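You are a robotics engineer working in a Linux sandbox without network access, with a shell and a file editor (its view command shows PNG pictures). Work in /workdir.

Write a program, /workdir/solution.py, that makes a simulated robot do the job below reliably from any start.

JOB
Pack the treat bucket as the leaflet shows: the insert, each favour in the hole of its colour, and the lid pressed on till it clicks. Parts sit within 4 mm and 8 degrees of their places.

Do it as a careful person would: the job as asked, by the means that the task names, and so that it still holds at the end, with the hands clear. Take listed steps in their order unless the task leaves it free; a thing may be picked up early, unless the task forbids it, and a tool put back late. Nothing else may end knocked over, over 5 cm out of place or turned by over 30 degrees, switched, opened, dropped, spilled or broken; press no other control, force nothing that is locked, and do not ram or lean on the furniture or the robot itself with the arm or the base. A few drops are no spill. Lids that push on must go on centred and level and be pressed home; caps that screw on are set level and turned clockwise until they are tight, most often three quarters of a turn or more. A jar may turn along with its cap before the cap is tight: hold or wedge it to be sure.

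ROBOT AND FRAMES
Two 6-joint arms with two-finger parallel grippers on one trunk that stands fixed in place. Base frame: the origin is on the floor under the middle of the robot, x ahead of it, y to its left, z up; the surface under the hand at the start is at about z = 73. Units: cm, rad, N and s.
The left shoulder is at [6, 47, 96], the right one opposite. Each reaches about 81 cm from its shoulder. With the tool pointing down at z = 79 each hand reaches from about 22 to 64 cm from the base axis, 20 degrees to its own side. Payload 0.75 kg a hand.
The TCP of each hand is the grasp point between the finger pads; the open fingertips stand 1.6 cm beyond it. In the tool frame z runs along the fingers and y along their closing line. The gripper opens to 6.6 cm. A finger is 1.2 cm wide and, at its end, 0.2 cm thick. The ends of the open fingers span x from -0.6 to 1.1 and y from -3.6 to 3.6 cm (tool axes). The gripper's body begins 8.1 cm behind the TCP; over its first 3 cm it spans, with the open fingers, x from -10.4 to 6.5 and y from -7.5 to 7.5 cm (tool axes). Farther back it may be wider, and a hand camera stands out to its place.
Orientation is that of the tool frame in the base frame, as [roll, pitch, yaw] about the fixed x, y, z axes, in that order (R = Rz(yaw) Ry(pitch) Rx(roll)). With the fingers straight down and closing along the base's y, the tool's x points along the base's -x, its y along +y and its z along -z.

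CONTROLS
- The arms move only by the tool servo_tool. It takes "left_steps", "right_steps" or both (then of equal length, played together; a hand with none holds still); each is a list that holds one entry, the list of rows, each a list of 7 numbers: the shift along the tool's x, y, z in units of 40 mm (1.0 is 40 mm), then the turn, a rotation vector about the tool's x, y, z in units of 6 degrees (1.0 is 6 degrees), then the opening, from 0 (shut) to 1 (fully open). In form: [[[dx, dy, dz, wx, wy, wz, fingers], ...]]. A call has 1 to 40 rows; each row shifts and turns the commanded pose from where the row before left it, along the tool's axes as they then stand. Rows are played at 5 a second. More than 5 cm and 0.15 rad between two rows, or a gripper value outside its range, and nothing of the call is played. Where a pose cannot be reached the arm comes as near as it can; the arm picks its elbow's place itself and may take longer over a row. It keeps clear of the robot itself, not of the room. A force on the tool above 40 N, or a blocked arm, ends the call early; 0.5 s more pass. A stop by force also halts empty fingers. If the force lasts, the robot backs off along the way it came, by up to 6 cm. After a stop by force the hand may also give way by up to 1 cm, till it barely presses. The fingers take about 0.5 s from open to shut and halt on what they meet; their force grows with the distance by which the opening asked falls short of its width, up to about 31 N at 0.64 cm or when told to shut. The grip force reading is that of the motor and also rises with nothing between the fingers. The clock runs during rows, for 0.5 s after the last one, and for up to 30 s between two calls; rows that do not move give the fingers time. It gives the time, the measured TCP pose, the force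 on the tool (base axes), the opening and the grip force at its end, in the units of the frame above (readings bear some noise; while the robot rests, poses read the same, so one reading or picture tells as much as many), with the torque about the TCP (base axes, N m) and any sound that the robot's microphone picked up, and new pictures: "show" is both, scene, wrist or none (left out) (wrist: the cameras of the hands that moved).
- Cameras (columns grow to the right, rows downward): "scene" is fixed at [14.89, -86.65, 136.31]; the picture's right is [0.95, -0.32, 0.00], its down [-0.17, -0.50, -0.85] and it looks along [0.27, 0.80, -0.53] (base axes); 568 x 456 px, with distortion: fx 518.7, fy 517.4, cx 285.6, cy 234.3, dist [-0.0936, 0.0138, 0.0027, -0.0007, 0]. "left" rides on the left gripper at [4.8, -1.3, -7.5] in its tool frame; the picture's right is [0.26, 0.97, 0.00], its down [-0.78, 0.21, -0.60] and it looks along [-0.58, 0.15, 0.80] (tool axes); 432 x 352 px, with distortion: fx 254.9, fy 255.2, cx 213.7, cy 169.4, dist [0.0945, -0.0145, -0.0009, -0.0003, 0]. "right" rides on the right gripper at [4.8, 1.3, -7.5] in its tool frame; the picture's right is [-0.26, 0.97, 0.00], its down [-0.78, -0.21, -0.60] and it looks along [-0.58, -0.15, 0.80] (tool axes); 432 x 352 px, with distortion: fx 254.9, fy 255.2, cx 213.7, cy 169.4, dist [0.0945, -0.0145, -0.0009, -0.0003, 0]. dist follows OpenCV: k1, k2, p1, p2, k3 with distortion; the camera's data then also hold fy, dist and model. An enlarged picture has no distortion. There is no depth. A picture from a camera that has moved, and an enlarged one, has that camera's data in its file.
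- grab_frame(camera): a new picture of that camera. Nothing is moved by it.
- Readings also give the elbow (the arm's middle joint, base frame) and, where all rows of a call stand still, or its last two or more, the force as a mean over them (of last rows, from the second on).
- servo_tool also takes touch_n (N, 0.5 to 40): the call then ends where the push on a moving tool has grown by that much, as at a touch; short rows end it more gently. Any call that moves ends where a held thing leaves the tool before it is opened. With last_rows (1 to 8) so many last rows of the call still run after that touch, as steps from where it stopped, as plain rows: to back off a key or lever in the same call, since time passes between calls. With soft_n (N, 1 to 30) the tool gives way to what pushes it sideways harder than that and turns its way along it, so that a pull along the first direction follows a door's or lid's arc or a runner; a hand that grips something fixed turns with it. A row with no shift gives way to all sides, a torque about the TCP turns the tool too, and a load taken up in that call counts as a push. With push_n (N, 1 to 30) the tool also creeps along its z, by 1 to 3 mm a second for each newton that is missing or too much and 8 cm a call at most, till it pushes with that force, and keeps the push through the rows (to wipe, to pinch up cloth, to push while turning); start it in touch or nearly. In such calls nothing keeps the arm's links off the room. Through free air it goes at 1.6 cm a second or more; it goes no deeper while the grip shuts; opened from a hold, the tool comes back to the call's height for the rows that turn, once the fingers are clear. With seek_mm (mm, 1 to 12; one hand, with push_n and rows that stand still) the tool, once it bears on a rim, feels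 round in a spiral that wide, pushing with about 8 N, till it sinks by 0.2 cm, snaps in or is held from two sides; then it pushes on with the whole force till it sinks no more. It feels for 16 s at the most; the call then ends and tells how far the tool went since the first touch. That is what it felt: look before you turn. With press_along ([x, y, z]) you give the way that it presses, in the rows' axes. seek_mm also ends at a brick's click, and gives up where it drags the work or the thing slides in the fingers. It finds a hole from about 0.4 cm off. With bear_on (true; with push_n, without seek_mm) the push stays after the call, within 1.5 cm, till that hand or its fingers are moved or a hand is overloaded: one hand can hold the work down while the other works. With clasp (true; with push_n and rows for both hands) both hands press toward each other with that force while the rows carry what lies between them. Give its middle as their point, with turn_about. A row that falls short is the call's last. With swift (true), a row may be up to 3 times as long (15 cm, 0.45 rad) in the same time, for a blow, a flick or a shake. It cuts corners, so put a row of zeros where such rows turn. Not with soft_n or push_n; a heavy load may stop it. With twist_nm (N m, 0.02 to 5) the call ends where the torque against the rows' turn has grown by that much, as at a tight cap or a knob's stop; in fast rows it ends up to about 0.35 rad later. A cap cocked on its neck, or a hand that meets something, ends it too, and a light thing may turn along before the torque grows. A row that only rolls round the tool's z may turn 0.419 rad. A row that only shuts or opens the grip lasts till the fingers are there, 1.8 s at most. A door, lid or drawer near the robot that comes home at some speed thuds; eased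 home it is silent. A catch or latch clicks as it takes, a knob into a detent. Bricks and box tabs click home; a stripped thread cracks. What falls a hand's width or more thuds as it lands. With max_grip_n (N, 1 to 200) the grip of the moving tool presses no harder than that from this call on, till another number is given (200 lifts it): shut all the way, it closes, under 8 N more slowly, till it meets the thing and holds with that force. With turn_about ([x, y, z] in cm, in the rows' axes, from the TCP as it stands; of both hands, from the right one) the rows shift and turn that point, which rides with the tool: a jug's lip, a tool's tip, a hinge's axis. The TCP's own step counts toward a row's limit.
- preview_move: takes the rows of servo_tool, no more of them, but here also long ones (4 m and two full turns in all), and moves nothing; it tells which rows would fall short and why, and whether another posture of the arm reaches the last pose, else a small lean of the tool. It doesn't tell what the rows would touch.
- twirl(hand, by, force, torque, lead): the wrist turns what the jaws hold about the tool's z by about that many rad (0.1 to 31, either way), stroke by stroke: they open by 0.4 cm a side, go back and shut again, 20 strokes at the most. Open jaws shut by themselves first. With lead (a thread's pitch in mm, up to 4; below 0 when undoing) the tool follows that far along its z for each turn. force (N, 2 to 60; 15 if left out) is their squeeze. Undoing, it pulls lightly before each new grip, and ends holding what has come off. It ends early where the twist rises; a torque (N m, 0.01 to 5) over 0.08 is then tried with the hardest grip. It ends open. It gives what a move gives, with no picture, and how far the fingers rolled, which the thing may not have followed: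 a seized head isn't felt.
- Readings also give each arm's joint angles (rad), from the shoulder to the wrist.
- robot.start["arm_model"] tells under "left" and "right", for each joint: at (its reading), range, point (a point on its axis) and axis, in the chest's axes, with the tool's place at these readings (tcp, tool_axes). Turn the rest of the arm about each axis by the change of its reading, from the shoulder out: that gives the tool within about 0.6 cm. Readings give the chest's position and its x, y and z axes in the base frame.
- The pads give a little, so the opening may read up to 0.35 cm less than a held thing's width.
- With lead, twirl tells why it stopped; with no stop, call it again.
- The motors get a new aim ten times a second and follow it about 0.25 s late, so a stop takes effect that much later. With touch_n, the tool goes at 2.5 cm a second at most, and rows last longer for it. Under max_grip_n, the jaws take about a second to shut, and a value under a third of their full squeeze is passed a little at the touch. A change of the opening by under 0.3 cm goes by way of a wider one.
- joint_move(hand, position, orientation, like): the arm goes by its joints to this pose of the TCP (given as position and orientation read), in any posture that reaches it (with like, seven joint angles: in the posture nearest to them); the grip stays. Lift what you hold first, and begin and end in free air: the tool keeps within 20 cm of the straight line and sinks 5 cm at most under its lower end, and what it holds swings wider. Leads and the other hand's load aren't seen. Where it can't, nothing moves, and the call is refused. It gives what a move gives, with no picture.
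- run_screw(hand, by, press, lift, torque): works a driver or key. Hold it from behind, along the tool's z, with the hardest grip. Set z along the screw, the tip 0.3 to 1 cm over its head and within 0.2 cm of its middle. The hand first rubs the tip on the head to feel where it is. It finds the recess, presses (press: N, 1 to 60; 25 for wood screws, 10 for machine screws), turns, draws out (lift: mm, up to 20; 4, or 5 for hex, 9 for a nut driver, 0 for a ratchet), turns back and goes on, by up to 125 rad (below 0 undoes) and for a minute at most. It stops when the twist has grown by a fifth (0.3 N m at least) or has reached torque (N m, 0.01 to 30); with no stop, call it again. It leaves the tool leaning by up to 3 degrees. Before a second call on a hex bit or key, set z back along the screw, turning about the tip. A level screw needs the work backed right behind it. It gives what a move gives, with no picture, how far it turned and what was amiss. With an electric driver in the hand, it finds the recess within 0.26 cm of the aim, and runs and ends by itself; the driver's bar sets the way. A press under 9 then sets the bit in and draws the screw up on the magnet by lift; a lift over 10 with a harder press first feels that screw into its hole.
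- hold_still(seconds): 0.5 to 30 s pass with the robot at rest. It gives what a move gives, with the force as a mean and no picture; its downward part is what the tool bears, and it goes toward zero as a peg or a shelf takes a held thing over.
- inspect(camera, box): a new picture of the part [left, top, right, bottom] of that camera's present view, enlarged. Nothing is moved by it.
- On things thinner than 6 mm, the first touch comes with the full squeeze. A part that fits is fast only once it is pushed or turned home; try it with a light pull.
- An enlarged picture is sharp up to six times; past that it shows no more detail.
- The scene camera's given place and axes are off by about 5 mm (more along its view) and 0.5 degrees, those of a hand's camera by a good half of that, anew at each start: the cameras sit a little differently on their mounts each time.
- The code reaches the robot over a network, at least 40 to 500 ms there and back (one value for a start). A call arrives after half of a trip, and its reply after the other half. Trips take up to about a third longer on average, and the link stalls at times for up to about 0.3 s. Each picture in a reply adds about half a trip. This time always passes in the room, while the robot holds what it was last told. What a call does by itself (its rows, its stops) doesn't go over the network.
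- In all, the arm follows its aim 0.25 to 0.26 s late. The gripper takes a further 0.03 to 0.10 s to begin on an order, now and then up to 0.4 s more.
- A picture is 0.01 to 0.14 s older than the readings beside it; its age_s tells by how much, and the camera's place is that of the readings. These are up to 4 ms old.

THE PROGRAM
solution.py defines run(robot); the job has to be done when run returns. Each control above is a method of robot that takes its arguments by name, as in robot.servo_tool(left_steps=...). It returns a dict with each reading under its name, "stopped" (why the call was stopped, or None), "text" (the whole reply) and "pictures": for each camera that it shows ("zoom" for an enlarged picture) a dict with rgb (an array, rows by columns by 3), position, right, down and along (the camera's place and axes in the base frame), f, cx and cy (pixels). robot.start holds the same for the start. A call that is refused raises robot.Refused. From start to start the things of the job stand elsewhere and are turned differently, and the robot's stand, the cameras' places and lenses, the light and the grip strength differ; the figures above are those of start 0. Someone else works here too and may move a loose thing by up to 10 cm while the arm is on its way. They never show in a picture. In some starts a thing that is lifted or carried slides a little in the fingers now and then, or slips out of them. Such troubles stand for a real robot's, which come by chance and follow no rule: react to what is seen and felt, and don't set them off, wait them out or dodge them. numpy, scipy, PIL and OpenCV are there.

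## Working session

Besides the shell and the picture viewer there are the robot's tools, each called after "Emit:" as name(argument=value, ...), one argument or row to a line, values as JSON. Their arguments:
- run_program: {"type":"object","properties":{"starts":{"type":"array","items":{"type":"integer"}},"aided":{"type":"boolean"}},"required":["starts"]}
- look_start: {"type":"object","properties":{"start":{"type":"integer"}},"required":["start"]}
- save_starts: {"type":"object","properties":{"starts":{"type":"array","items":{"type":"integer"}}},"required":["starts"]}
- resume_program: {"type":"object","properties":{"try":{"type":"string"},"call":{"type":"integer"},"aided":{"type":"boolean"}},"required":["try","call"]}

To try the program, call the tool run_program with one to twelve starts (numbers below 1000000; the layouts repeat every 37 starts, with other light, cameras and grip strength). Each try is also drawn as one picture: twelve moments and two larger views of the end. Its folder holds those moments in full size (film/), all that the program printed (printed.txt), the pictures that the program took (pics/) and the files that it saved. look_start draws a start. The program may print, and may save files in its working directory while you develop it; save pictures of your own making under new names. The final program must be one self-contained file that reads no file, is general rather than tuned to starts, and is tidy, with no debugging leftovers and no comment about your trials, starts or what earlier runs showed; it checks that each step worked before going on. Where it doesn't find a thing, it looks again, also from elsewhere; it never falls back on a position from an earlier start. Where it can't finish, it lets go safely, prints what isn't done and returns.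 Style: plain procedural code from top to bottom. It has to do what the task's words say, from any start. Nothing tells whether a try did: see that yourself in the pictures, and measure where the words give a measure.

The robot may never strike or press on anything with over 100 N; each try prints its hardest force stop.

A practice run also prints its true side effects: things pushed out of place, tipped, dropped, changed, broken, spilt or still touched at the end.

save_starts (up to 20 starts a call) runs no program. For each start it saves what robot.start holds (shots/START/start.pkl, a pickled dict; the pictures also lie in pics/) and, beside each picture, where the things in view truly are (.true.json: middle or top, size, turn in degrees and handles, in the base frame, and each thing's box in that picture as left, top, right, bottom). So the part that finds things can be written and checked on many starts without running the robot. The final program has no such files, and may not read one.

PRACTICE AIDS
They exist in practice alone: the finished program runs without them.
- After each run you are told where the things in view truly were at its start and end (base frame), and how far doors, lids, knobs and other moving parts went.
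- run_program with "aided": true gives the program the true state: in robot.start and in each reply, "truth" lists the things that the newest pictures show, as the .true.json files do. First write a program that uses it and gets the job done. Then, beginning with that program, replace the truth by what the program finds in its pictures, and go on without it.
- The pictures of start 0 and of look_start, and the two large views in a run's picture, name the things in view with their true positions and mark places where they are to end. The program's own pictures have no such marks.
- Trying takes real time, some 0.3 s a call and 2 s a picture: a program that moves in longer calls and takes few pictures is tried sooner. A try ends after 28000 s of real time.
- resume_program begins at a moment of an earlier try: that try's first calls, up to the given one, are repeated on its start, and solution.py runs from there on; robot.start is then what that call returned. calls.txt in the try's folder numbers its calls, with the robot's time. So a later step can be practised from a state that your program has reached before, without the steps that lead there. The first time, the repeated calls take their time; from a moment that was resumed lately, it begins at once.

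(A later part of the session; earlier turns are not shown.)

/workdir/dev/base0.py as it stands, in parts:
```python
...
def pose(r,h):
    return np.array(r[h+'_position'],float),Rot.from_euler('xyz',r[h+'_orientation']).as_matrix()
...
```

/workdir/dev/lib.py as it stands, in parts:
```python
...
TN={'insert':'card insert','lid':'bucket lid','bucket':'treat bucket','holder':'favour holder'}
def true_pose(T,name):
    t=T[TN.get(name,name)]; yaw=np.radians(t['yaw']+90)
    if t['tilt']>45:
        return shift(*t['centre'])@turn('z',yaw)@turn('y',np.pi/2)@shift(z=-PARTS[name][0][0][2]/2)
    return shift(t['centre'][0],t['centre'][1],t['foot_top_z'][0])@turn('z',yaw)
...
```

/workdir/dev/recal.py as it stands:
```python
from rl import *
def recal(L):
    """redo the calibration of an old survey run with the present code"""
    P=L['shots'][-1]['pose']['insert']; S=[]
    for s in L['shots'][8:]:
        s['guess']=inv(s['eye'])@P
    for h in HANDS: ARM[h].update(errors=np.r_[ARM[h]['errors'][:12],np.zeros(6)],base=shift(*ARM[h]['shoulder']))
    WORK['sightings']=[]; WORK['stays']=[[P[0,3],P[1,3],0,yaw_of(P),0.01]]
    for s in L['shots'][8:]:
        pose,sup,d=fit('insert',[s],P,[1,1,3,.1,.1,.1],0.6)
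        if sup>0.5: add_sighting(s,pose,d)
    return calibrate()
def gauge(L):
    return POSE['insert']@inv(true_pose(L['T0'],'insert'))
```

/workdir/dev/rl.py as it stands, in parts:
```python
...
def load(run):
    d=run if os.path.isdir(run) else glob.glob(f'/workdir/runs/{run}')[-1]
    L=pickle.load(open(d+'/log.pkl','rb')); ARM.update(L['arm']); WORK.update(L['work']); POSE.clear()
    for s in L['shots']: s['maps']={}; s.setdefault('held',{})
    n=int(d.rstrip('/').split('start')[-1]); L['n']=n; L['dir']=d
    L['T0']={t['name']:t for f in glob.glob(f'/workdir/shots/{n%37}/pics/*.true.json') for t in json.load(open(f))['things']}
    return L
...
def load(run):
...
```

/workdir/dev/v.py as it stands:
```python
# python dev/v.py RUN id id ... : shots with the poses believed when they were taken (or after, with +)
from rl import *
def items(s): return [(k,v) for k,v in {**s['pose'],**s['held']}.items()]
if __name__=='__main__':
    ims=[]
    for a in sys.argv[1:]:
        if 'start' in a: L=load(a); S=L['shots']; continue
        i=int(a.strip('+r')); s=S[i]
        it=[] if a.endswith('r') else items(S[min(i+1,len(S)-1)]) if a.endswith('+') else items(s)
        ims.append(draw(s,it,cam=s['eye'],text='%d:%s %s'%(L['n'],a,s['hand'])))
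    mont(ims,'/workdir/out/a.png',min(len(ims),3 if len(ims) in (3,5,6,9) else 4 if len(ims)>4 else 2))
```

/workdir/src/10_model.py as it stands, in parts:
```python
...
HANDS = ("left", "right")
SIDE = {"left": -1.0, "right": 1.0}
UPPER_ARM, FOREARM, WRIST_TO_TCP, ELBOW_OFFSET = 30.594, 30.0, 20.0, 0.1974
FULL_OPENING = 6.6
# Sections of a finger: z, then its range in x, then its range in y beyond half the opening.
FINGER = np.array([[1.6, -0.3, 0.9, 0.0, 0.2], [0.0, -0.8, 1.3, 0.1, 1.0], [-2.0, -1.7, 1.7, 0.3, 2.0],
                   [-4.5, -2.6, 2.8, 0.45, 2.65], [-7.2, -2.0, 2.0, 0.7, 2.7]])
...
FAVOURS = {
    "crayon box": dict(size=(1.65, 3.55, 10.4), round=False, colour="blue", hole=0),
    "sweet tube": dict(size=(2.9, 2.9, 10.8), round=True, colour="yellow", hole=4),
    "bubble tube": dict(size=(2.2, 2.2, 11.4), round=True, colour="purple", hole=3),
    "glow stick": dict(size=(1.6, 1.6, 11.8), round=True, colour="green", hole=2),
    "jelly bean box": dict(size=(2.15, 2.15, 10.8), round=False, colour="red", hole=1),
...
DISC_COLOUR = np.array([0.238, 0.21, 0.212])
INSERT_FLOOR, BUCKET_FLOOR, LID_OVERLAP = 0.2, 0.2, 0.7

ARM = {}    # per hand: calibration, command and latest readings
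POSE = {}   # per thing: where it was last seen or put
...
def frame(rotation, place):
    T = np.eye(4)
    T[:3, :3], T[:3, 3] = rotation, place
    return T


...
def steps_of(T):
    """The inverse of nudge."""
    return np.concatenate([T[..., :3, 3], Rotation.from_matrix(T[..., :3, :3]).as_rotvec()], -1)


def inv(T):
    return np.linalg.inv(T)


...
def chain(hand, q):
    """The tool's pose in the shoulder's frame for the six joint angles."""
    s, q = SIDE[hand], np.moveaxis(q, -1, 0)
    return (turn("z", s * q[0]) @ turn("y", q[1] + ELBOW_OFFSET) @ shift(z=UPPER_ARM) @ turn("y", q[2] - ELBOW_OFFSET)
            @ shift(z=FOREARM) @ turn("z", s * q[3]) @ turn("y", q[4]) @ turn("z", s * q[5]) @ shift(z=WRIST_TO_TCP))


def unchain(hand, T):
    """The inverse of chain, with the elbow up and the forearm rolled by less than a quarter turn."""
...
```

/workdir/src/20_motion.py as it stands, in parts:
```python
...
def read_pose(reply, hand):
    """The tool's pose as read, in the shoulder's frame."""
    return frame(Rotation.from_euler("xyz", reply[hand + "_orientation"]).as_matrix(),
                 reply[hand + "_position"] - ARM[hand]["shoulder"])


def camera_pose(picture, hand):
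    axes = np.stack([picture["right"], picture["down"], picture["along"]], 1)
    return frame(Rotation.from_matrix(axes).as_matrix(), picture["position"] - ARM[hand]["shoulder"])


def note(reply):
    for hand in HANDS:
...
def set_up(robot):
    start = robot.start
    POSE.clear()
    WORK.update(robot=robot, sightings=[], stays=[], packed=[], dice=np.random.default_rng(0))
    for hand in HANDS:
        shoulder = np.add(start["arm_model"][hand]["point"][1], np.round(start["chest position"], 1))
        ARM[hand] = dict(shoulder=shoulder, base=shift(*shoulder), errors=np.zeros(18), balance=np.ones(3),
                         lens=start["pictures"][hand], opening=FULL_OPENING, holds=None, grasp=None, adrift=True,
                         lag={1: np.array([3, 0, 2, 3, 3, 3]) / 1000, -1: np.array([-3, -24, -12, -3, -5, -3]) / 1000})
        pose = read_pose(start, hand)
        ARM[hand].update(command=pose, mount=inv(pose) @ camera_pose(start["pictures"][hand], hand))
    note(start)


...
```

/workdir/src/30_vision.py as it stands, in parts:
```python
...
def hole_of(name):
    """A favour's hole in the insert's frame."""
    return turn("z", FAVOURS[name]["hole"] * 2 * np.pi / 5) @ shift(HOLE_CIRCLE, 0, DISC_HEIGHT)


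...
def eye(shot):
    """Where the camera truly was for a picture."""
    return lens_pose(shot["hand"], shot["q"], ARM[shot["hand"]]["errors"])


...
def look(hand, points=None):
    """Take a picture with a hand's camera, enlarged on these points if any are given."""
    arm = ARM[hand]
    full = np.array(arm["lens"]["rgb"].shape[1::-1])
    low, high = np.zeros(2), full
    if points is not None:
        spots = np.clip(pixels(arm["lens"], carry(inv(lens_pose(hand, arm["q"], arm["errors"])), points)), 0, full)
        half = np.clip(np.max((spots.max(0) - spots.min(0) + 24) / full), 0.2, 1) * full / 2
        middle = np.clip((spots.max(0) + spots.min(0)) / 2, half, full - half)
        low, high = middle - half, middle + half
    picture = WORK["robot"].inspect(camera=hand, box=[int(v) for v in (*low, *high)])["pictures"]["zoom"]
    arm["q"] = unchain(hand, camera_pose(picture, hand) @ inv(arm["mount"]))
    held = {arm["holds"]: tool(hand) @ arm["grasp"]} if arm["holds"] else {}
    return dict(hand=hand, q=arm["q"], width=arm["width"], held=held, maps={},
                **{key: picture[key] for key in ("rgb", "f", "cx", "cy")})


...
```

View /workdir/out/a.png

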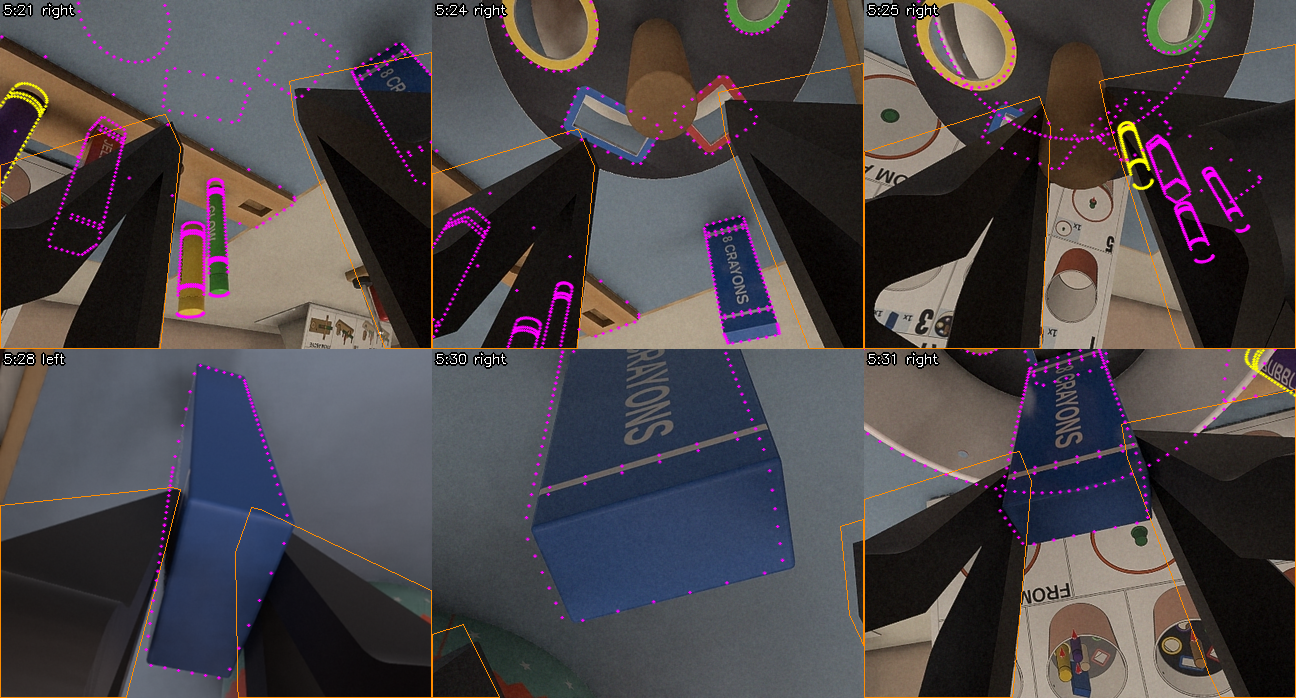

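```bash
cd /workdir && export OMP_NUM_THREADS=1 && cat > dev/moves.py <<'E'
from rl import *
for run in sys.argv[1:]:
  for d in sorted(glob.glob(f'/workdir/runs/{run}')):
    L=load(d); last={t['name']:t for t in L['start']['truth']}; seen={k:0 for k in last}; o=[]
    for i,(n,k,r) in enumerate(L['calls']):
        for t in r.get('truth') or []:
            nm=t['name']
            if nm not in list(FAVOURS)+list(TN.values()): continue
            if nm in last and np.linalg.norm(np.subtract(t['centre'],last[nm]['centre']))>1.0:
                o.append('%s calls %d..%d %s/%s -> %s/%s t%s'%(nm,seen[nm],i+1,last[nm]['centre'],last[nm]['yaw'],t['centre'],t['yaw'],t['tilt']))
            last[nm]=t; seen[nm]=i+1
    print(L['n'],*o,sep='\n  ')
E
python dev/moves.py 010_*; grep -v "calib\|locate\|creep" runs/010_start0/dbg.txt | cut -c1-200 | head -50; sed -n 45,56p runs/010_start5/calls.txt | cut -c1-150
```

```text
0
  card insert calls 52..53 [38.7, 13.1, 79.9]/176.0 -> [31.9, 19.9, 79.9]/177.0 t0
  card insert calls 66..67 [31.8, 19.9, 80.0]/177.0 -> [31.7, 20.0, 81.8]/177.0 t0
  card insert calls 67..68 [31.7, 20.0, 81.8]/177.0 -> [29.7, 3.7, 81.6]/165.0 t1
  card insert calls 88..89 [29.7, 3.4, 79.9]/165.0 -> [29.5, 3.0, 80.9]/165.0 t1
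  card insert calls 89..90 [29.5, 3.0, 80.9]/165.0 -> [37.8, -13.7, 95.7]/150.0 t0
  card insert calls 91..92 [37.8, -13.8, 95.6]/150.0 -> [38.1, -13.7, 87.9]/150.0 t1
  card insert calls 97..98 [38.3, -13.7, 88.3]/150.0 -> [38.1, -13.7, 81.3]/150.0 t1
  crayon box calls 119..120 [59.0, 13.9, 80.0]/-107.0 -> [23.8, -5.2, 81.5]/-165.0 t0
  crayon box calls 121..122 [23.8, -5.2, 81.5]/-165.0 -> [23.8, -5.0, 79.7]/-165.0 t0
  crayon box calls 147..148 [24.1, -5.2, 79.1]/-165.0 -> [24.0, -5.5, 80.4]/-165.0 t1
  crayon box calls 148..149 [24.0, -5.5, 80.4]/-165.0 -> [35.8, -17.5, 88.3]/149.0 t1
  crayon box calls 150..151 [35.8, -17.5, 88.3]/149.0 -> [36.1, -17.6, 86.2]/151.0 t2
  crayon box calls 214..215 [36.0, -17.5, 85.4]/150.0 -> [36.1, -17.8, 86.5]/149.0 t2
  crayon box calls 230..231 [36.0, -17.5, 85.5]/149.0 -> [28.6, -44.1, 102.3]/95.0 t8
5
  card insert calls 51..52 [34.5, 7.0, 79.9]/-65.0 -> [27.7, 2.1, 79.9]/-63.0 t0
  card insert calls 72..73 [27.8, 2.2, 80.0]/-63.0 -> [27.6, 1.9, 81.0]/-63.0 t1
  card insert calls 73..74 [27.6, 1.9, 81.0]/-63.0 -> [39.0, -14.5, 95.8]/-90.0 t0
  card insert calls 75..76 [38.9, -14.5, 95.8]/-90.0 -> [39.0, -14.7, 88.0]/-90.0 t0
  card insert calls 80..81 [39.1, -14.7, 88.1]/-90.0 -> [39.1, -14.6, 81.3]/-90.0 t0
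  crayon box calls 97..98 [31.3, 19.6, 79.1]/-9.0 -> [31.4, 19.7, 80.9]/-9.0 t0
  crayon box calls 98..99 [31.4, 19.7, 80.9]/-9.0 -> [24.6, -5.4, 80.7]/-75.0 t1
  crayon box calls 100..101 [24.6, -5.5, 80.7]/-75.0 -> [24.6, -5.4, 79.6]/-74.0 t1
  crayon box calls 120..121 [24.5, -5.6, 79.1]/-76.0 -> [24.5, -5.8, 80.5]/-76.0 t1
  crayon box calls 121..122 [24.5, -5.8, 80.5]/-76.0 -> [43.8, -14.5, 88.5]/-90.0 t0
  crayon box calls 123..124 [43.8, -14.5, 88.5]/-90.0 -> [29.5, -43.7, 102.4]/-84.0 t10
9
  card insert calls 68..69 [36.1, 4.4, 80.7]/45.0 -> [40.1, -16.6, 95.8]/31.0 t0
  card insert calls 70..71 [40.1, -16.6, 95.8]/31.0 -> [40.0, -16.5, 88.2]/30.0 t0
  card insert calls 71..72 [40.0, -16.5, 88.2]/30.0 -> [39.8, -16.4, 81.4]/31.0 t0
  crayon box calls 95..96 [57.7, 21.0, 80.1]/36.0 -> [28.6, -4.7, 81.1]/-59.0 t1
  crayon box calls 97..98 [28.6, -4.7, 81.0]/-59.0 -> [29.1, -4.7, 80.1]/-59.0 t1
  crayon box calls 116..117 [29.1, -4.5, 79.2]/-59.0 -> [29.0, -4.9, 80.6]/-59.0 t1
  crayon box calls 117..118 [29.0, -4.9, 80.6]/-59.0 -> [37.5, -12.4, 88.5]/31.0 t1
  crayon box calls 119..120 [37.5, -12.4, 88.4]/31.0 -> [29.4, -43.9, 102.2]/-83.0 t15
[50 134s] sight right bucket 20 [-0.1   0.08  0.09] [0.52 0.56 0.  ] [1.]
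[50 134s] CHOOSE insert 6.87 left False (array([30.74,  3.57, 73.9 ]), np.float64(-7.016709298534876e-15))
[54 144s] sight left insert 21 [0. 0. 0.] [ 0.  0. -0.] [0.]
[58 150s] CHOOSE insert 6.87 left False (array([30.74,  3.57, 73.9 ]), np.float64(-7.016709298534876e-15))
[61 155s] sight left insert 24 [ 0.03  0.03 -0.03] [ 0.26 -0.16  0.04] [1.]
[65 160s] at grip [-0.01 -0.    0.04 -0.   -0.    0.  ]
[66 162s] gripped insert 2.06 2.20 [-0.02 -0.07 -0.01  0.    0.    0.  ]
[69 166s] load insert [25] [0.02 0.07 0.09] [-0.05  0.51 -0.02] 1.00 [0.05 0.04 0.02]
[79 176s] sight left insert 26 [-0.05  0.09  0.01] [-0.29  0.33 -0.02] [1.]
[79 176s] CHOOSE insert 0.03 right True (array([ 39.16, -13.6 ,  74.16]), np.float64(-5.000000000000002))
[83 187s] sight right insert 27 [0.08 0.03 0.05] [ 0.14 -0.01 -0.06] [1.]
[87 192s] at grip [-0.01 -0.03  0.    0.    0.   -0.  ]
[88 194s] gripped insert 2.06 2.20 [-0.09 -0.05 -0.08  0.    0.   -0.  ]
[91 199s] load insert [28] [-0.29  0.04  0.02] [ 0.12 -0.36 -0.03] 1.00 [0.06 0.04 0.03]
[106 217s] sight right insert 29 [-0.01 -0.12 -0.01] [-0.39 -0.82 -0.06] [0.96]
[106 217s] CHOOSE crayon box 6.20 left False (array([25.01, -4.99, 73.9 ]), np.float64(-25.000000000000004))
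[110 226s] sight left crayon box 30 [0.08 0.05 0.04] [0.18 0.09 1.84] [0.93]
[117 233s] at grip [ 0.32  0.06  0.17 -0.    0.01 -0.  ]
[118 236s] gripped crayon box 3.49 3.55 [ 0.1  -0.07 -0.09 -0.    0.    0.  ]
[121 243s] load crayon box [31] [-0.04 -0.14  0.22] [-0.12 -0.33  0.11] 0.98 [0.02 0.02 0.02]
[134 256s] sight left crayon box 32 [-0.   -0.05  0.01] [ 0.56  0.24 -0.17] [0.97]
[134 256s] CHOOSE crayon box 2.37 right True (array([ 37.  , -17.56,  74.98]), np.float64(9.99999999999998))
[138 267s] sight right crayon box 33 [ 0.16 -0.01  0.1 ] [0.26 0.12 0.33] [0.67 0.37 0.38 0.34 0.34 0.47]
[146 275s] at grip [-0.02  0.04 -0.   -0.    0.   -0.  ]
[147 278s] gripped crayon box 3.49 3.55 [-0.14  0.04 -0.09 -0.   -0.   -0.01]
[150 284s] aim insert [-0.01 -0.01  0.05] [ 0.07  0.07 -0.14] 0.87 [0.06 0.06 0.07]
[150 284s] load crayon box [34] [-0.48  0.29  0.13] [-2.43  0.46 -1.22] 0.60 [0.02 0.02 0.1 ]
[153 285s] aim insert [ 0.02  0.01 -0.05] [ 0.08  0.01 -0.2 ] 0.97 [0.06 0.06 0.06]
[153 285s] load crayon box [35, 36] [ 0.14 -0.09 -0.12] [ 0.59 -0.54  1.65] 0.51 [0.01 0.02 0.12]
[162 292s] BLOCKED 37
[168 296s] aim insert [ 0.   -0.02  0.  ] [0.04 0.03 0.02] 0.94 [0.06 0.06 0.06]
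[168 296s] load crayon box [38, 39] [-0.02 -0.01 -0.04] [-0.05 -0.19  0.06] 0.58 [0.01 0.02 0.07]
[179 305s] BLOCKED 40
[183 307s] aim insert [-0.04  0.04  0.04] [-0.06 -0.08  0.11] 0.94 [0.06 0.06 0.06]
[183 307s] load crayon box [41, 42] [ 0.   -0.01 -0.03] [ 0.08 -0.01 -0.04] 0.51 [0.01 0.02 0.08]
[195 316s] BLOCKED 43
[202 321s] aim insert [-0.   -0.05  0.01] [-0.05 -0.2  -0.04] 0.94 [0.06 0.06 0.06]
[202 321s] load crayon box [44, 45] [-0.01 -0.04 -0.02] [ 0.07 -0.44 -0.18] 0.54 [0.01 0.02 0.08]
[214 330s] BLOCKED 46
[217 331s] aim insert [-0.05 -0.02 -0.03] [0.04 0.16 0.02] 0.86 [0.05 0.06 0.06]
[217 331s] load crayon box [47, 48] [ 0.01 -0.26  0.06] [ 0.59 -1.33 -0.07] 0.58 [0.01 0.02 0.07]
[230 342s] BLOCKED 49
[230 342s] PUT FAILED
45 137.7 s servo_tool
46 138.1 s inspect
47 143.9 s servo_tool
48 144.4 s inspect
49 151.5 s servo_tool
50 152.0 s inspect
51 154.2 s servo_tool
52 158.1 s servo_tool
53 158.5 s inspect
54 161.7 s servo_tool
55 162.0 s inspect
56 166.0 s servo_tool
```

```bash
cd /workdir && export OMP_NUM_THREADS=1 && python dev/v.py 010_start0 33 34+ 35 36 37 40; sed -n '/153 285s/,/179 305s/p' runs/010_start0/dbg.txt | cut -c1-150
```

```text
[153 285s] aim insert [ 0.02  0.01 -0.05] [ 0.08  0.01 -0.2 ] 0.97 [0.06 0.06 0.06]
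[153 285s] load crayon box [35, 36] [ 0.14 -0.09 -0.12] [ 0.59 -0.54  1.65] 0.51 [0.01 0.02 0.12]
[154 287s]   creep [-0.44 -0.13  0.5 ] [-0.25 -1.01  0.49] 0 [2.5 2.  2.1]
[155 287s]   creep [-0.15  0.05  0.23] [ 0.12 -0.36  0.09] 0 [0.  0.4 3.1]
[156 288s]   creep [-0.02  0.01  0.1 ] [ 0.6  -0.24 -0.13] 0.03 [0.9 1.7 8.4]
[157 289s]   creep [-0.02  0.02  0.11] [ 0.52 -0.2   0.43] 0.18 [ 3.9  4.2 13.6]
[158 290s]   creep [-0.01  0.03  0.11] [ 0.58 -0.21  0.56] 0.33 [-3.2 -2.9 10.4]
[159 291s]   creep [-0.01  0.04  0.11] [ 0.57 -0.14  0.33] 0.48 [ 0.5  0.8 12.3]
[160 292s]   creep [0.01 0.01 0.11] [ 1.02 -0.12 -0.25] 0.63 [ 1.7  3.1 17.6]
[161 292s]   creep [0.02 0.01 0.11] [ 1.04 -0.13  0.04] 0.78 [ 0.3  0.  17.8]
[162 292s] BLOCKED 37
[168 296s] aim insert [ 0.   -0.02  0.  ] [0.04 0.03 0.02] 0.94 [0.06 0.06 0.06]
[168 296s] load crayon box [38, 39] [-0.02 -0.01 -0.04] [-0.05 -0.19  0.06] 0.58 [0.01 0.02 0.07]
[169 297s]   creep [-0.2   0.08  0.73] [-0.32 -0.07  0.03] 0.02 [1.9 1.7 3.1]
[170 298s]   creep [ 0.01 -0.    0.52] [0.17 0.1  0.11] 0 [0.7 1.3 3.1]
[171 299s]   creep [0.06 0.03 0.37] [0.29 0.21 0.14] 0.00 [0.1 0.4 3.3]
[172 300s]   creep [0.06 0.05 0.19] [ 0.31  0.35 -0.47] 0 [ 0.9 -0.6  2.8]
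[173 300s]   creep [0.03 0.01 0.04] [ 0.27  0.33 -0.01] 0.00 [1.4 0.5 7.1]
[174 301s]   creep [0.04 0.02 0.04] [0.17 0.38 0.31] 0.15 [ 2.9  1.8 14.4]
[175 302s]   creep [0.06 0.   0.04] [0.28 0.38 0.34] 0.30 [-0.3  0.4 14.1]
[176 303s]   creep [0.06 0.01 0.04] [0.29 0.43 0.29] 0.45 [-0.7 -2.3 14.4]
[177 304s]   creep [ 0.05 -0.    0.03] [0.29 0.5  0.17] 0.59 [ 2.2  2.1 18.2]
[178 305s]   creep [0.05 0.01 0.03] [0.24 0.61 0.17] 0.74 [ 1.8  1.5 20.4]
[179 305s] BLOCKED 40
```

View /workdir/out/a.png

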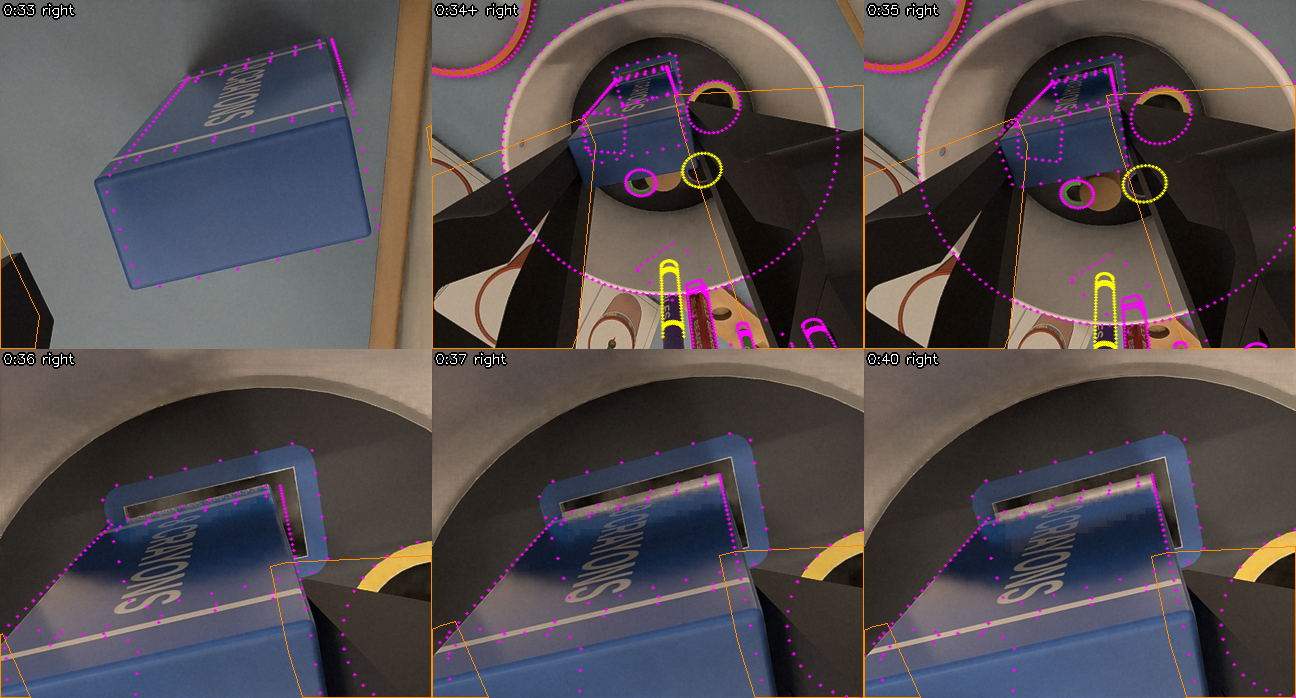

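```bash
cd /workdir && export OMP_NUM_THREADS=1 && python - <<'E'
import sys; sys.path.insert(0,'dev')
from rl import *
L=load('010_start0'); S=L['shots']
for i in (34,35,36,37,38,39,40):
    s=S[i]; c=s['call']-1
    while L['calls'][c][0]!='servo_tool': c-=1
    r=L['calls'][c][2]; q=unchain('right',read_pose(r,'right'))
    H=s['pose']['insert']@hole_of('crayon box')
    print(i,c,1000*(s['q']-q),(inv(H)@s['held']['crayon box'])[:3,3],L['calls'][s['call']-1][2].keys() if i==34 else '')
print(L['calls'][160][2]['text'])
E
```

```text
34 148 [-2.89  4.42 -8.31 -1.69  3.61 -3.52] [-0.08  0.16  2.88] dict_keys(['stopped', 'text', '1.03 times; it has an f, cx and cy of its own', 'truth'])
35 150 [-2.26  2.99 -5.78 -2.03  0.76 -0.5 ] [-0.09  0.23  0.88] 
36 150 [-2.25  3.17 -5.68 -2.1   0.62 -0.32] [-0.08  0.23  0.87] 
37 160 [-2.81  2.53 -5.84 -1.36  1.24 -3.88] [-0.13  0.2   0.15] 
38 165 [-2.63  3.67 -6.76 -1.83  2.73 -2.33] [-0.05  0.22  0.91] 
39 165 [-2.62  3.86 -6.68 -1.85  2.62 -2.34] [-0.05  0.22  0.9 ] 
40 177 [-2.56  2.18 -5.06 -2.04  0.1  -1.73] [-0.15  0.24  0.07] 
time: 292.3
left_position: [28.6, 44.35, 106.22]
left_orientation: [3.139, -0.028, 2.993]
left_wrist_force: [1.7, 0.0, 1.4]
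left_torque: [0.02, -0.09, 0.01]
left_grip_width: 4.49
left_gripper_force: 0.0
left_joint angles: [0.119, -0.415, 0.0, 1.976, -0.003, 1.611, -0.03]
left_elbow: [-0.6, 47.82, 125.8]
right_position: [36.29, -17.95, 89.88]
right_orientation: [-3.128, -0.23, -2.147]
right_wrist_force: [0.3, 0.0, 17.8]
right_torque: [-0.16, 0.48, 0.01]
right_grip_width: 3.49
right_gripper_force: 30.1
right_joint angles: [0.792, 0.452, 0.0, 1.496, -0.059, 1.417, -0.188]
right_elbow: [19.0, -33.78, 120.4]
right joints allow a turn about the tool's z of: [3.142, -2.793]
chest position: [-0.02, 0.02, 96.0]
chest axes: [[1.0, 0.0, 0.0003], [0.0, 1.0, 0.0], [-0.0003, 0.0, 1.0]]
```

```bash
cd /workdir && export OMP_NUM_THREADS=1 && python - <<'E'
import sys; sys.path.insert(0,'dev')
from rl import *
for run in ('010_start0','010_start5'):
  L=load(run); S=L['shots']
  for i in list(range(0,len(S),2))[:22]:
    s=S[i]; c=s['call']-1; h=s['hand']
    while L['calls'][c][0]!='servo_tool': c-=1
    r=L['calls'][c][2]; q=unchain(h,read_pose(r,h))
    d=steps_of(inv(read_pose(r,h))@chain(h,s['q'])); ja=np.delete(r[h+'_joint angles'],2)
    print(i,h,s['width'],d[:3],1000*d[3:],'q-ja',1000*(q-ja),'qs-ja',1000*(s['q']-ja))
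print(L['calls'][s['call']-1][2]['text']); print(ARM['right']['mount'],ARM['left']['mount'])
E
cat runs/010_start0/pics/$(ls runs/010_start0/pics | grep zoom.json | tail -1)
```

```text
0 right 6.6 [-0.   -0.01 -0.02] [ 0.86 -0.01  0.38] q-ja [-0.52 -1.02  1.58  0.66  0.03  0.59] qs-ja [-0.15 -0.85  0.69 -0.19  0.75  1.18]
2 right 6.6 [-0.08 -0.17 -0.03] [ 0.96 -0.69  0.85] q-ja [ 0.03 -2.43  1.53  0.26  0.51  0.9 ] qs-ja [-4.07 -0.05 -2.07 -1.36  1.05 -2.74]
4 left 6.6 [-0.01  0.01 -0.01] [ 1.3   1.26 -0.06] q-ja [ 0.1  -1.63  2.58 -0.58 -2.35  0.36] qs-ja [-0.79 -0.29  0.42  0.72 -0.28 -0.12]
6 left 6.6 [-0.    0.02  0.03] [1.72 0.59 0.62] q-ja [-2.13 -1.11  1.52  3.02  0.81 -2.43] qs-ja [-0.52  1.3  -0.28  0.04  0.73  0.42]
8 left 6.6 [-0.   -0.04  0.03] [-0.45 -1.09  0.6 ] q-ja [-0.26 -1.12 -1.31 -1.72  2.58  2.03] qs-ja [-0.79  1.37 -4.73 -2.08  4.58  0.78]
10 left 6.6 [ 0.01 -0.01  0.01] [ 2.3   0.07 -0.82] q-ja [-1.23 -0.93  0.61  1.17  2.   -0.56] qs-ja [-0.78  0.29 -1.17 -0.72  3.91  1.1 ]
12 left 6.6 [0.02 0.03 0.04] [1.12 1.32 1.01] q-ja [ 1.45 -3.21  2.45 -0.66  0.62  2.49] qs-ja [-1.59 -2.95  2.5   1.42 -0.48 -1.91]
14 right 6.6 [ 0.13 -0.44  0.17] [ 4.76 -4.43 -0.95] q-ja [ 0.29 -0.06 -0.22 -0.13  2.45  2.83] qs-ja [  1.82  15.75 -28.89   2.06  12.44   8.52]
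16 right 6.6 [0.08 0.02 0.18] [2.7  2.22 1.02] q-ja [ 1.53 -4.37  4.03  0.01 -2.97  0.87] qs-ja [ 5.45  0.71  0.52 -1.83 -3.35  5.44]
18 right 6.6 [0.14 0.01 0.17] [0.05 0.02 1.63] q-ja [-0.74 -1.67 -0.73  1.96  2.08 -0.28] qs-ja [ 1.99  4.15 -2.98 -1.96 -0.43  7.4 ]
20 right 6.6 [-0.08 -0.24 -0.08] [-0.65 -2.72  1.67] q-ja [-0.57 -2.94  2.66  0.57 -1.54 -0.18] qs-ja [ -4.77   6.81 -14.77   2.34   4.35  -1.96]
22 left 3.79 [-0.02  0.    0.01] [ 0.17  1.73 -0.76] q-ja [-0.85 -2.38  2.15 -0.44 -1.52 -0.42] qs-ja [-0.87 -0.49  0.21 -0.39  0.27  0.31]
24 left 3.79 [-0.01  0.01  0.06] [-0.27 -0.98  1.22] q-ja [-1.48 -2.09  0.99  0.29  0.49  1.65] qs-ja [-1.54 -1.59  2.49  0.1  -2.5   0.44]
26 left 3.03 [ 0.01  0.04 -0.02] [ 0.41  0.38 -0.26] q-ja [-0.18 -0.55  1.5  -0.16 -1.45  1.29] qs-ja [-1.23 -0.62  1.1   0.2  -0.56  0.41]
28 right 2.06 [-0.09 -0.12  0.  ] [0.75 0.29 0.37] q-ja [ 0.11 -2.25  2.73 -0.58 -2.38  1.15] qs-ja [-2.21  1.35 -2.54 -1.3  -0.33 -0.69]
30 left 5.13 [-0.01  0.04  0.  ] [-0.73  0.03  0.21] q-ja [-0.45 -2.52  2.42 -0.51 -2.06 -0.09] qs-ja [-1.01 -2.29  1.96 -1.09 -1.7  -0.51]
32 left 4.49 [0.02 0.02 0.01] [ 0.4   0.5  -0.44] q-ja [-1.18 -1.37  0.54  1.49 -0.31  0.12] qs-ja [-1.82 -1.33  0.94  2.3  -0.12 -0.67]
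34 right 3.49 [-0.09 -0.18 -0.06] [ 1.06  0.01 -0.78] q-ja [ 0.93 -2.92  3.33 -0.22 -2.43  1.38] qs-ja [-1.95  1.51 -4.98 -1.91  1.18 -2.14]
36 right 3.49 [-0.1  -0.17 -0.03] [ 1.95 -1.36  1.77] q-ja [-0.15 -0.33 -0.89 -0.38  0.78 -0.9 ] qs-ja [-2.41  2.84 -6.57 -2.47  1.4  -1.22]
38 right 3.49 [-0.09 -0.17 -0.04] [1.28 0.01 0.13] q-ja [ 0.6  -2.82  1.91 -0.31 -1.19  0.95] qs-ja [-2.03  0.85 -4.85 -2.14  1.54 -1.38]
40 right 3.49 [-0.09 -0.17 -0.05] [ 2.02 -2.31  0.56] q-ja [-0.23 -1.13  0.23  1.21  0.92 -0.1 ] qs-ja [-2.79  1.05 -4.83 -0.83  1.02 -1.82]
42 right 3.49 [-0.08 -0.16 -0.15] [ 0.49 -2.35 -6.05] q-ja [ 0.12 -3.47  2.81  0.76 -1.29  1.79] qs-ja [-2.76 -1.97 -4.53  0.17  2.01 -7.27]
0 right 6.6 [ 0.06 -0.   -0.04] [-0.43  0.52  0.26] q-ja [-0.29 -3.16  2.81  0.02 -1.07 -0.49] qs-ja [-0.59 -4.47  2.64  0.43  0.93 -0.44]
2 right 6.6 [ 0.11 -0.17 -0.  ] [-1.47  0.65  0.2 ] q-ja [-0.99 -2.27  2.04  0.1  -1.18 -0.08] qs-ja [-6.59 -5.39  5.25  0.75 -0.62 -5.24]
4 left 6.6 [-0.03  0.01 -0.01] [ 1.13  0.66 -1.1 ] q-ja [ 0.05 -2.04  4.15 -0.54 -2.51  0.49] qs-ja [-0.61 -0.2   1.13  0.6  -0.67  1.24]
6 left 6.6 [-0.03  0.02 -0.01] [ 1.05  0.12 -0.89] q-ja [ 0.   -1.63  2.57  0.56 -0.21 -0.19] qs-ja [-0.06 -0.36  0.66  0.17  1.27  1.29]
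8 left 6.6 [ 0.01  0.03 -0.02] [ 0.76 -2.55 -0.41] q-ja [-0.16 -1.76  2.23  0.48  0.15  1.26] qs-ja [-0.41  0.75 -2.74  1.54  5.04  1.42]
10 left 6.6 [-0.02  0.02 -0.01] [ 0.03 -1.   -1.06] q-ja [-1.19 -1.51  0.93  1.68  0.63 -0.13] qs-ja [-2.06 -1.95  1.38  1.61  0.19  0.35]
12 left 6.6 [-0.01  0.01  0.08] [ 1.82 -0.28  1.43] q-ja [-0.22 -1.96  2.89  1.9  -1.15  0.22] qs-ja [-1.84  1.04  1.15  4.23 -2.41 -3.8 ]
14 right 6.6 [ 0.44 -0.18 -0.11] [ 3.65  2.21 -1.63] q-ja [-0.53 -2.34  1.99  0.53  0.24 -0.27] qs-ja [ -5.29  10.76 -25.2    2.17  11.04  -2.93]
16 right 6.6 [ 0.02 -0.13 -0.05] [-1.6  -1.34 -0.76] q-ja [ 0.62 -1.21  0.58  0.13 -0.03  2.12] qs-ja [-2.33 -5.98  8.28  1.87 -4.27 -1.92]
18 right 6.6 [ 0.29 -0.2   0.09] [-0.9  -2.04  0.73] q-ja [-1.14 -1.88  2.55  0.9   1.56 -1.19] qs-ja [-11.61   8.32  -6.36   8.44   9.93 -14.83]
20 right 6.6 [-0.   -0.03  0.04] [-0.08 -1.01  1.18] q-ja [-1.66 -2.97  1.87  0.15  0.97  0.92] qs-ja [-1.59 -2.66  3.5   0.93 -1.71  0.86]
22 right 3.81 [ 0.1  -0.22 -0.01] [-1.05 -0.27 -1.45] q-ja [ 0.91 -1.99  2.41 -0.01 -1.92  2.2 ] qs-ja [-4.24 -6.19  8.73  1.58 -4.5  -4.18]
24 right 3.81 [ 0.11 -0.18  0.06] [-0.21  0.03  0.17] q-ja [-0.   -1.43  1.81  2.43 -1.2  -0.9 ] qs-ja [-3.79 -3.75  8.54  3.1  -5.36 -4.91]
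26 right 3.03 [ 0.03 -0.16 -0.04] [-2.12 -1.12 -0.35] q-ja [-0.44 -1.25  1.58 -1.73 -1.11  1.58] qs-ja [-4.98 -3.11  3.52  1.15 -2.   -4.62]
28 left 1.6 [-0.07  0.04 -0.01] [ 1.38 -1.29 -0.51] q-ja [ 1.28 -2.21  3.16  0.86 -1.57 -0.07] qs-ja [ 0.21  0.05 -1.73  2.42 -0.14 -1.04]
30 right 5.12 [ 0.02 -0.05  0.09] [-0.31 -0.36 -0.05] q-ja [-0.31 -0.81  2.04 -0.59 -0.23  1.23] qs-ja [-0.8  -1.01  5.9  -1.12 -4.36  1.47]
2.59 times; it has an f, cx and cy of its own
[[-0.26 -0.78 -0.58  4.6 ]
 [ 0.97 -0.21 -0.15  1.32]
 [ 0.   -0.6   0.8  -7.52]
 [ 0.    0.    0.    1.  ]] [[ 0.26 -0.78 -0.58  4.83]
 [ 0.97  0.21  0.15 -1.3 ]
 [-0.   -0.6   0.8  -7.46]
 [ 0.    0.    0.    1.  ]]
{"position": [33.77, -19.85, 98.2], "right": [-0.6772, 0.735, -0.0352], "down": [0.6549, 0.6238, 0.4267], "along": [0.3355, 0.266, -0.9038], "f": 760.8, "cx": 212.1, "cy": 429.9, "age_s": 0.041}
```

```bash
cd /workdir && export OMP_NUM_THREADS=1 && python - <<'E'
import sys; sys.path.insert(0,'dev')
from rl import *
def nominal(h):
    s=SIDE[h]; R=np.array([[-0.26*s,0.97,0],[-0.78,-0.21*s,-0.6],[-0.58,-0.15*s,0.8]]).T
    return frame(Rotation.from_matrix(R).as_matrix(),[4.8,1.3*s,-7.5])
for run in sorted(glob.glob('runs/010*')+glob.glob('runs/009*')[:5]):
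  L=load(run); S=L['shots']
  for h in HANDS:
    A=[];b=[];A2=[];b2=[]
    for s in S:
        if s['hand']!=h: continue
        c=s['call']-1
        while L['calls'][c][0]!='servo_tool': c-=1
        r=L['calls'][c][2]; T=read_pose(r,h); C=chain(h,s['q'])@ARM[h]['mount']
        A.append(np.c_[T[:3,:3],np.eye(3)]); b.append((C-T)[:3,3])
        w=Rotation.from_matrix(C[:3,:3]@(T@nominal(h))[:3,:3].T).as_rotvec(); b2.append(w)
    A=np.vstack(A); b=np.hstack(b); b2=np.hstack(b2)
    x=np.linalg.lstsq(A,b,rcond=None)[0]; y=np.linalg.lstsq(A,b2,rcond=None)[0]
    print(L['n'],h,'tool',x[:3],'base',x[3:],'rms %.3f'%np.std(b-A@x),'| rot tool',1000*y[:3],'base',1000*y[3:],'rms %.2f'%(1000*np.std(b2-A@y)), 'sh',ARM[h]['shoulder'])
E
```

```text
27 left tool [ 4.82 -1.27 -7.47] base [ 0.03 -0.02 -0.  ] rms 0.020 | rot tool [-1.63  2.23  1.71] base [1.47 0.68 0.44] rms 0.69 sh [ 6. 47. 96.]
27 right tool [ 4.83  1.29 -7.46] base [0.16 0.1  0.06] rms 0.019 | rot tool [ 2.17  1.92 -2.08] base [1.4  0.92 0.31] rms 0.69 sh [  6. -47.  96.]
28 left tool [ 4.83 -1.28 -7.48] base [ 0.02 -0.02 -0.01] rms 0.014 | rot tool [-2.28  1.98  1.29] base [-0.33  0.49 -0.95] rms 0.73 sh [ 6. 47. 96.]
28 right tool [ 4.83  1.28 -7.46] base [0.16 0.07 0.05] rms 0.018 | rot tool [ 2.04  2.31 -1.01] base [0.09 0.11 0.75] rms 0.86 sh [  6. -47.  96.]
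31 left tool [ 4.82 -1.29 -7.45] base [ 0.03  0.   -0.  ] rms 0.023 | rot tool [-1.8   1.28  1.43] base [ 0.1   1.21 -0.76] rms 1.48 sh [ 6. 47. 96.]
31 right tool [ 4.82  1.27 -7.46] base [0.13 0.04 0.04] rms 0.022 | rot tool [ 1.87  1.97 -1.47] base [ 0.06  0.92 -0.65] rms 0.75 sh [  6. -47.  96.]
36 left tool [ 4.83 -1.29 -7.47] base [-0.    0.02 -0.  ] rms 0.015 | rot tool [-1.83  1.37  1.06] base [-1.31 -0.17  0.18] rms 0.56 sh [ 6. 47. 96.]
36 right tool [ 4.83  1.28 -7.49] base [-0.16 -0.09  0.04] rms 0.028 | rot tool [ 2.43  2.41 -1.54] base [-0.81 -0.17  0.79] rms 1.01 sh [  6. -47.  96.]
8 left tool [ 4.82 -1.28 -7.47] base [0.   0.01 0.  ] rms 0.026 | rot tool [-1.89  1.77  1.45] base [-0.6   0.32 -1.  ] rms 0.66 sh [ 6. 47. 96.]
8 right tool [ 4.83  1.28 -7.51] base [-0.15  0.08  0.01] rms 0.018 | rot tool [ 2.22  2.84 -2.79] base [-0.6   0.24 -1.27] rms 0.93 sh [  6. -47.  96.]
0 left tool [ 4.83 -1.27 -7.49] base [ 0.02 -0.01 -0.02] rms 0.020 | rot tool [-1.86  2.53  1.15] base [0.83 0.14 0.79] rms 0.67 sh [ 6. 47. 96.]
0 right tool [ 4.82  1.28 -7.46] base [0.11 0.21 0.08] rms 0.019 | rot tool [ 2.42  2.   -1.74] base [1.29 0.98 1.78] rms 1.13 sh [  6. -47.  96.]
5 left tool [ 4.83 -1.28 -7.48] base [ 0.02 -0.03 -0.02] rms 0.027 | rot tool [-2.21  2.02  2.21] base [0.27 0.97 0.91] rms 1.06 sh [ 6. 47. 96.]
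5 right tool [ 4.82  1.27 -7.47] base [0.19 0.05 0.07] rms 0.031 | rot tool [ 2.15  2.8  -2.81] base [ 0.89  0.75 -0.16] rms 0.92 sh [  6. -47.  96.]
9 left tool [ 4.82 -1.28 -7.47] base [-0.02  0.01  0.01] rms 0.020 | rot tool [-1.92  2.14 -0.01] base [-0.37 -1.08 -1.18] rms 0.86 sh [ 6. 47. 96.]
9 right tool [ 4.82  1.27 -7.46] base [-0.21 -0.08  0.08] rms 0.017 | rot tool [ 2.33  1.97 -2.13] base [-0.29 -0.97  0.31] rms 0.96 sh [  6. -47.  96.]
```

```bash
cd /workdir && export OMP_NUM_THREADS=1 && python - <<'E'
s=open('src/20_motion.py').read()
s=s.replace('''def camera_pose(picture, hand):
    axes = np.stack([picture["right"], picture["down"], picture["along"]], 1)
    return frame(Rotation.from_matrix(axes).as_matrix(), picture["position"] - ARM[hand]["shoulder"])


''','')
s=s.replace('''        pose = read_pose(start, hand)
        ARM[hand].update(command=pose, mount=inv(pose) @ camera_pose(start["pictures"][hand], hand))
''','''        pose, picture = read_pose(start, hand), start["pictures"][hand]
        axes = Rotation.from_matrix(np.stack([picture["right"], picture["down"], picture["along"]], 1)).as_matrix()
        ARM[hand].update(command=pose, mount=frame(pose[:3, :3].T @ axes, CAMERA * [1, SIDE[hand], 1]))
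''')
open('src/20_motion.py','w').write(s)
s=open('src/30_vision.py').read()
s=s.replace('''    arm["q"] = unchain(hand, camera_pose(picture, hand) @ inv(arm["mount"]))
''','')
open('src/30_vision.py','w').write(s)
s=open('src/10_model.py').read()
s=s.replace('''FULL_OPENING = 6.6
''','''FULL_OPENING = 6.6
CAMERA = np.array([4.82, 1.28, -7.47])     # of the right hand, in the tool frame
''')
s=s.replace("INSERT_FLOOR, BUCKET_FLOOR, LID_OVERLAP = 0.2, 0.2, 0.7","INSERT_FLOOR, BUCKET_FLOOR, LID_OVERLAP = 0.2, 0.9, 0.7")
open('src/10_model.py','w').write(s)
E
cat > dev/t13.py <<'E'
from recal import *
def fixq(L):
    for h in HANDS: ARM[h]['mount'][:3,3]=CAMERA*[1,SIDE[h],1]
    for s in L['shots']:
        c=s['call']-1
        while L['calls'][c][0]!='servo_tool': c-=1
        s['q']=unchain(s['hand'],read_pose(L['calls'][c][2],s['hand']))
if __name__=='__main__':
  for d in sorted(glob.glob('runs/009_*')):
    L=load(d); m0=recal(L); e0=[ARM[h]['errors'].copy() for h in HANDS]
    L=load(d); fixq(L); m=recal(L); G=gauge(L)
    print(L['n'],'m %.2f %.2f'%(m0.mean(),m.mean()),'gauge',(POSE['insert']-true_pose(L['T0'],'insert'))[:3,3])
    for h in HANDS: e=ARM[h]['errors']; print('   ',np.degrees(e[:6]),e[6:9],np.degrees(e[9:12]),e[12:15],np.degrees(e[15:]))
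E
python dev/t13.py
```

```text
14 m 0.67 0.62 gauge [-0.31  0.51 -0.  ]
    [-0.15 -0.3   0.28 -1.06  0.99 -1.68] [-0.23 -0.11  0.49] [0.1  0.01 0.06] [-0.23  0.14 -0.06] [0.13 0.11 0.04]
    [-0.5  -0.05  0.24  3.91 -0.45 -3.19] [-0.27 -0.21  0.14] [ 0.01 -0.06 -0.04] [ 0.23 -0.14  0.21] [-0.01  0.06 -0.12]
17 m 0.45 0.70 gauge [0.4  0.03 0.  ]
    [ 0.53 -0.19  0.23 -1.09 -2.65 -2.94] [-0.04 -0.13 -0.08] [-0.31  0.17  0.17] [-0.22  0.05 -0.07] [ 0.08  0.02 -0.13]
    [ 0.2  -0.09 -0.34 -0.18 -0.39 -1.96] [-0.04  0.02  0.29] [-0.35 -0.21 -0.17] [ 0.22 -0.05  0.03] [-0.03  0.13  0.05]
2 m 0.37 0.45 gauge [ 0.06  0.16 -0.  ]
    [ 0.08 -0.01 -0.58 -0.3  -0.27 -0.7 ] [-0.12  0.02  0.03] [-0.14 -0.03  0.  ] [-0.29  0.05 -0.09] [ 0.2   0.16 -0.02]
    [-0.36  0.28  0.27  1.45  0.24  0.58] [-0.04 -0.05  0.19] [-0.04  0.03  0.03] [ 0.29 -0.05  0.34] [-0.1  -0.17 -0.09]
21 m 0.58 0.68 gauge [ 0.35  0.16 -0.  ]
    [-0.54 -0.1   0.37  0.98 -0.05 -0.5 ] [0.   0.31 0.17] [-0.34 -0.06 -0.04] [0.23 0.08 0.01] [-0.14 -0.08  0.13]
    [-0.19 -0.07  0.21  2.27 -3.3  -0.67] [0.23 0.01 0.06] [-0.14  0.23  0.13] [-0.23 -0.08  0.02] [ 0.02 -0.1  -0.05]
27 m 0.48 0.52 gauge [ 0.4  -0.34 -0.  ]
    [ 0.21 -0.06  0.33  0.63 -2.53 -1.88] [-0.23 -0.29  0.19] [0.23 0.08 0.11] [-0.03 -0.12  0.11] [ 0.19  0.07 -0.05]
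    [ 0.17 -0.06  0.36 -2.4   0.41  2.69] [ 0.11 -0.02 -0.4 ] [0.24 0.06 0.06] [ 0.03  0.12 -0.04] [-0.09 -0.16  0.04]
28 m 0.63 0.61 gauge [ 0.12  0.12 -0.  ]
    [ 0.93  0.36  0.23 -3.88 -2.76 -0.82] [ 0.   -0.3   0.24] [-0.2   0.14  0.11] [-0.66 -0.13  0.28] [ 0.16 -0.24 -0.23]
    [-0.05 -0.04 -0.26  0.22  1.77 -0.38] [-0.31  0.27  0.28] [0.07 0.23 0.21] [0.66 0.13 0.02] [-0.06  0.32 -0.01]
31 m 0.53 0.69 gauge [ 0.2   0.03 -0.  ]
    [ 0.85  0.39  0.15 -3.05 -2.47  2.28] [ 0.35 -0.47 -0.07] [ 0.08 -0.11 -0.16] [-0.53 -0.09  0.08] [ 0.43 -0.6  -0.21]
    [ 0.06  0.03 -0.32 -0.07  1.26 -5.13] [ 0.02  0.01 -0.03] [-0.04  0.02 -0.05] [0.53 0.09 0.09] [-0.11  0.16  0.02]
36 m 0.59 0.70 gauge [-0.72  0.15  0.  ]
    [ 0.54  0.09 -0.21 -2.41  3.01  0.66] [ 0.19 -0.01 -0.08] [-0.21  0.01 -0.03] [ 0.17 -0.24  0.03] [ 0.41  0.1  -0.13]
    [ 0.8   0.22 -0.05 -2.66  1.11  1.7 ] [-0.29 -0.24 -0.62] [ 0.13 -0.05  0.03] [-0.17  0.24 -0.07] [-0.2  -0.22  0.2 ]
6 m 0.49 0.49 gauge [-0.07  0.37 -0.  ]
    [-0.08 -0.23 -0.25 -1.04  1.82 -3.24] [-0.   -0.12 -0.24] [0.18 0.14 0.15] [-0.01  0.02  0.03] [0.28 0.19 0.02]
    [-0.09  0.15  0.16  1.77 -1.33  3.72] [ 0.03 -0.17  0.6 ] [-0.08  0.25  0.23] [ 0.01 -0.02  0.26] [-0.    0.07 -0.02]
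8 m 0.60 0.56 gauge [-0.79  0.22 -0.  ]
    [-0.64 -0.04  0.21  2.02  2.2  -1.05] [-0.23 -0.16  0.33] [-0.29  0.05  0.08] [-0.14  0.31  0.13] [-0.04 -0.13  0.16]
    [-0.86  0.11  0.66  4.61  0.94 -0.44] [ 0.11 -0.05  0.75] [0.11 0.07 0.03] [ 0.14 -0.31  0.16] [-0.03 -0.82 -0.21]
```

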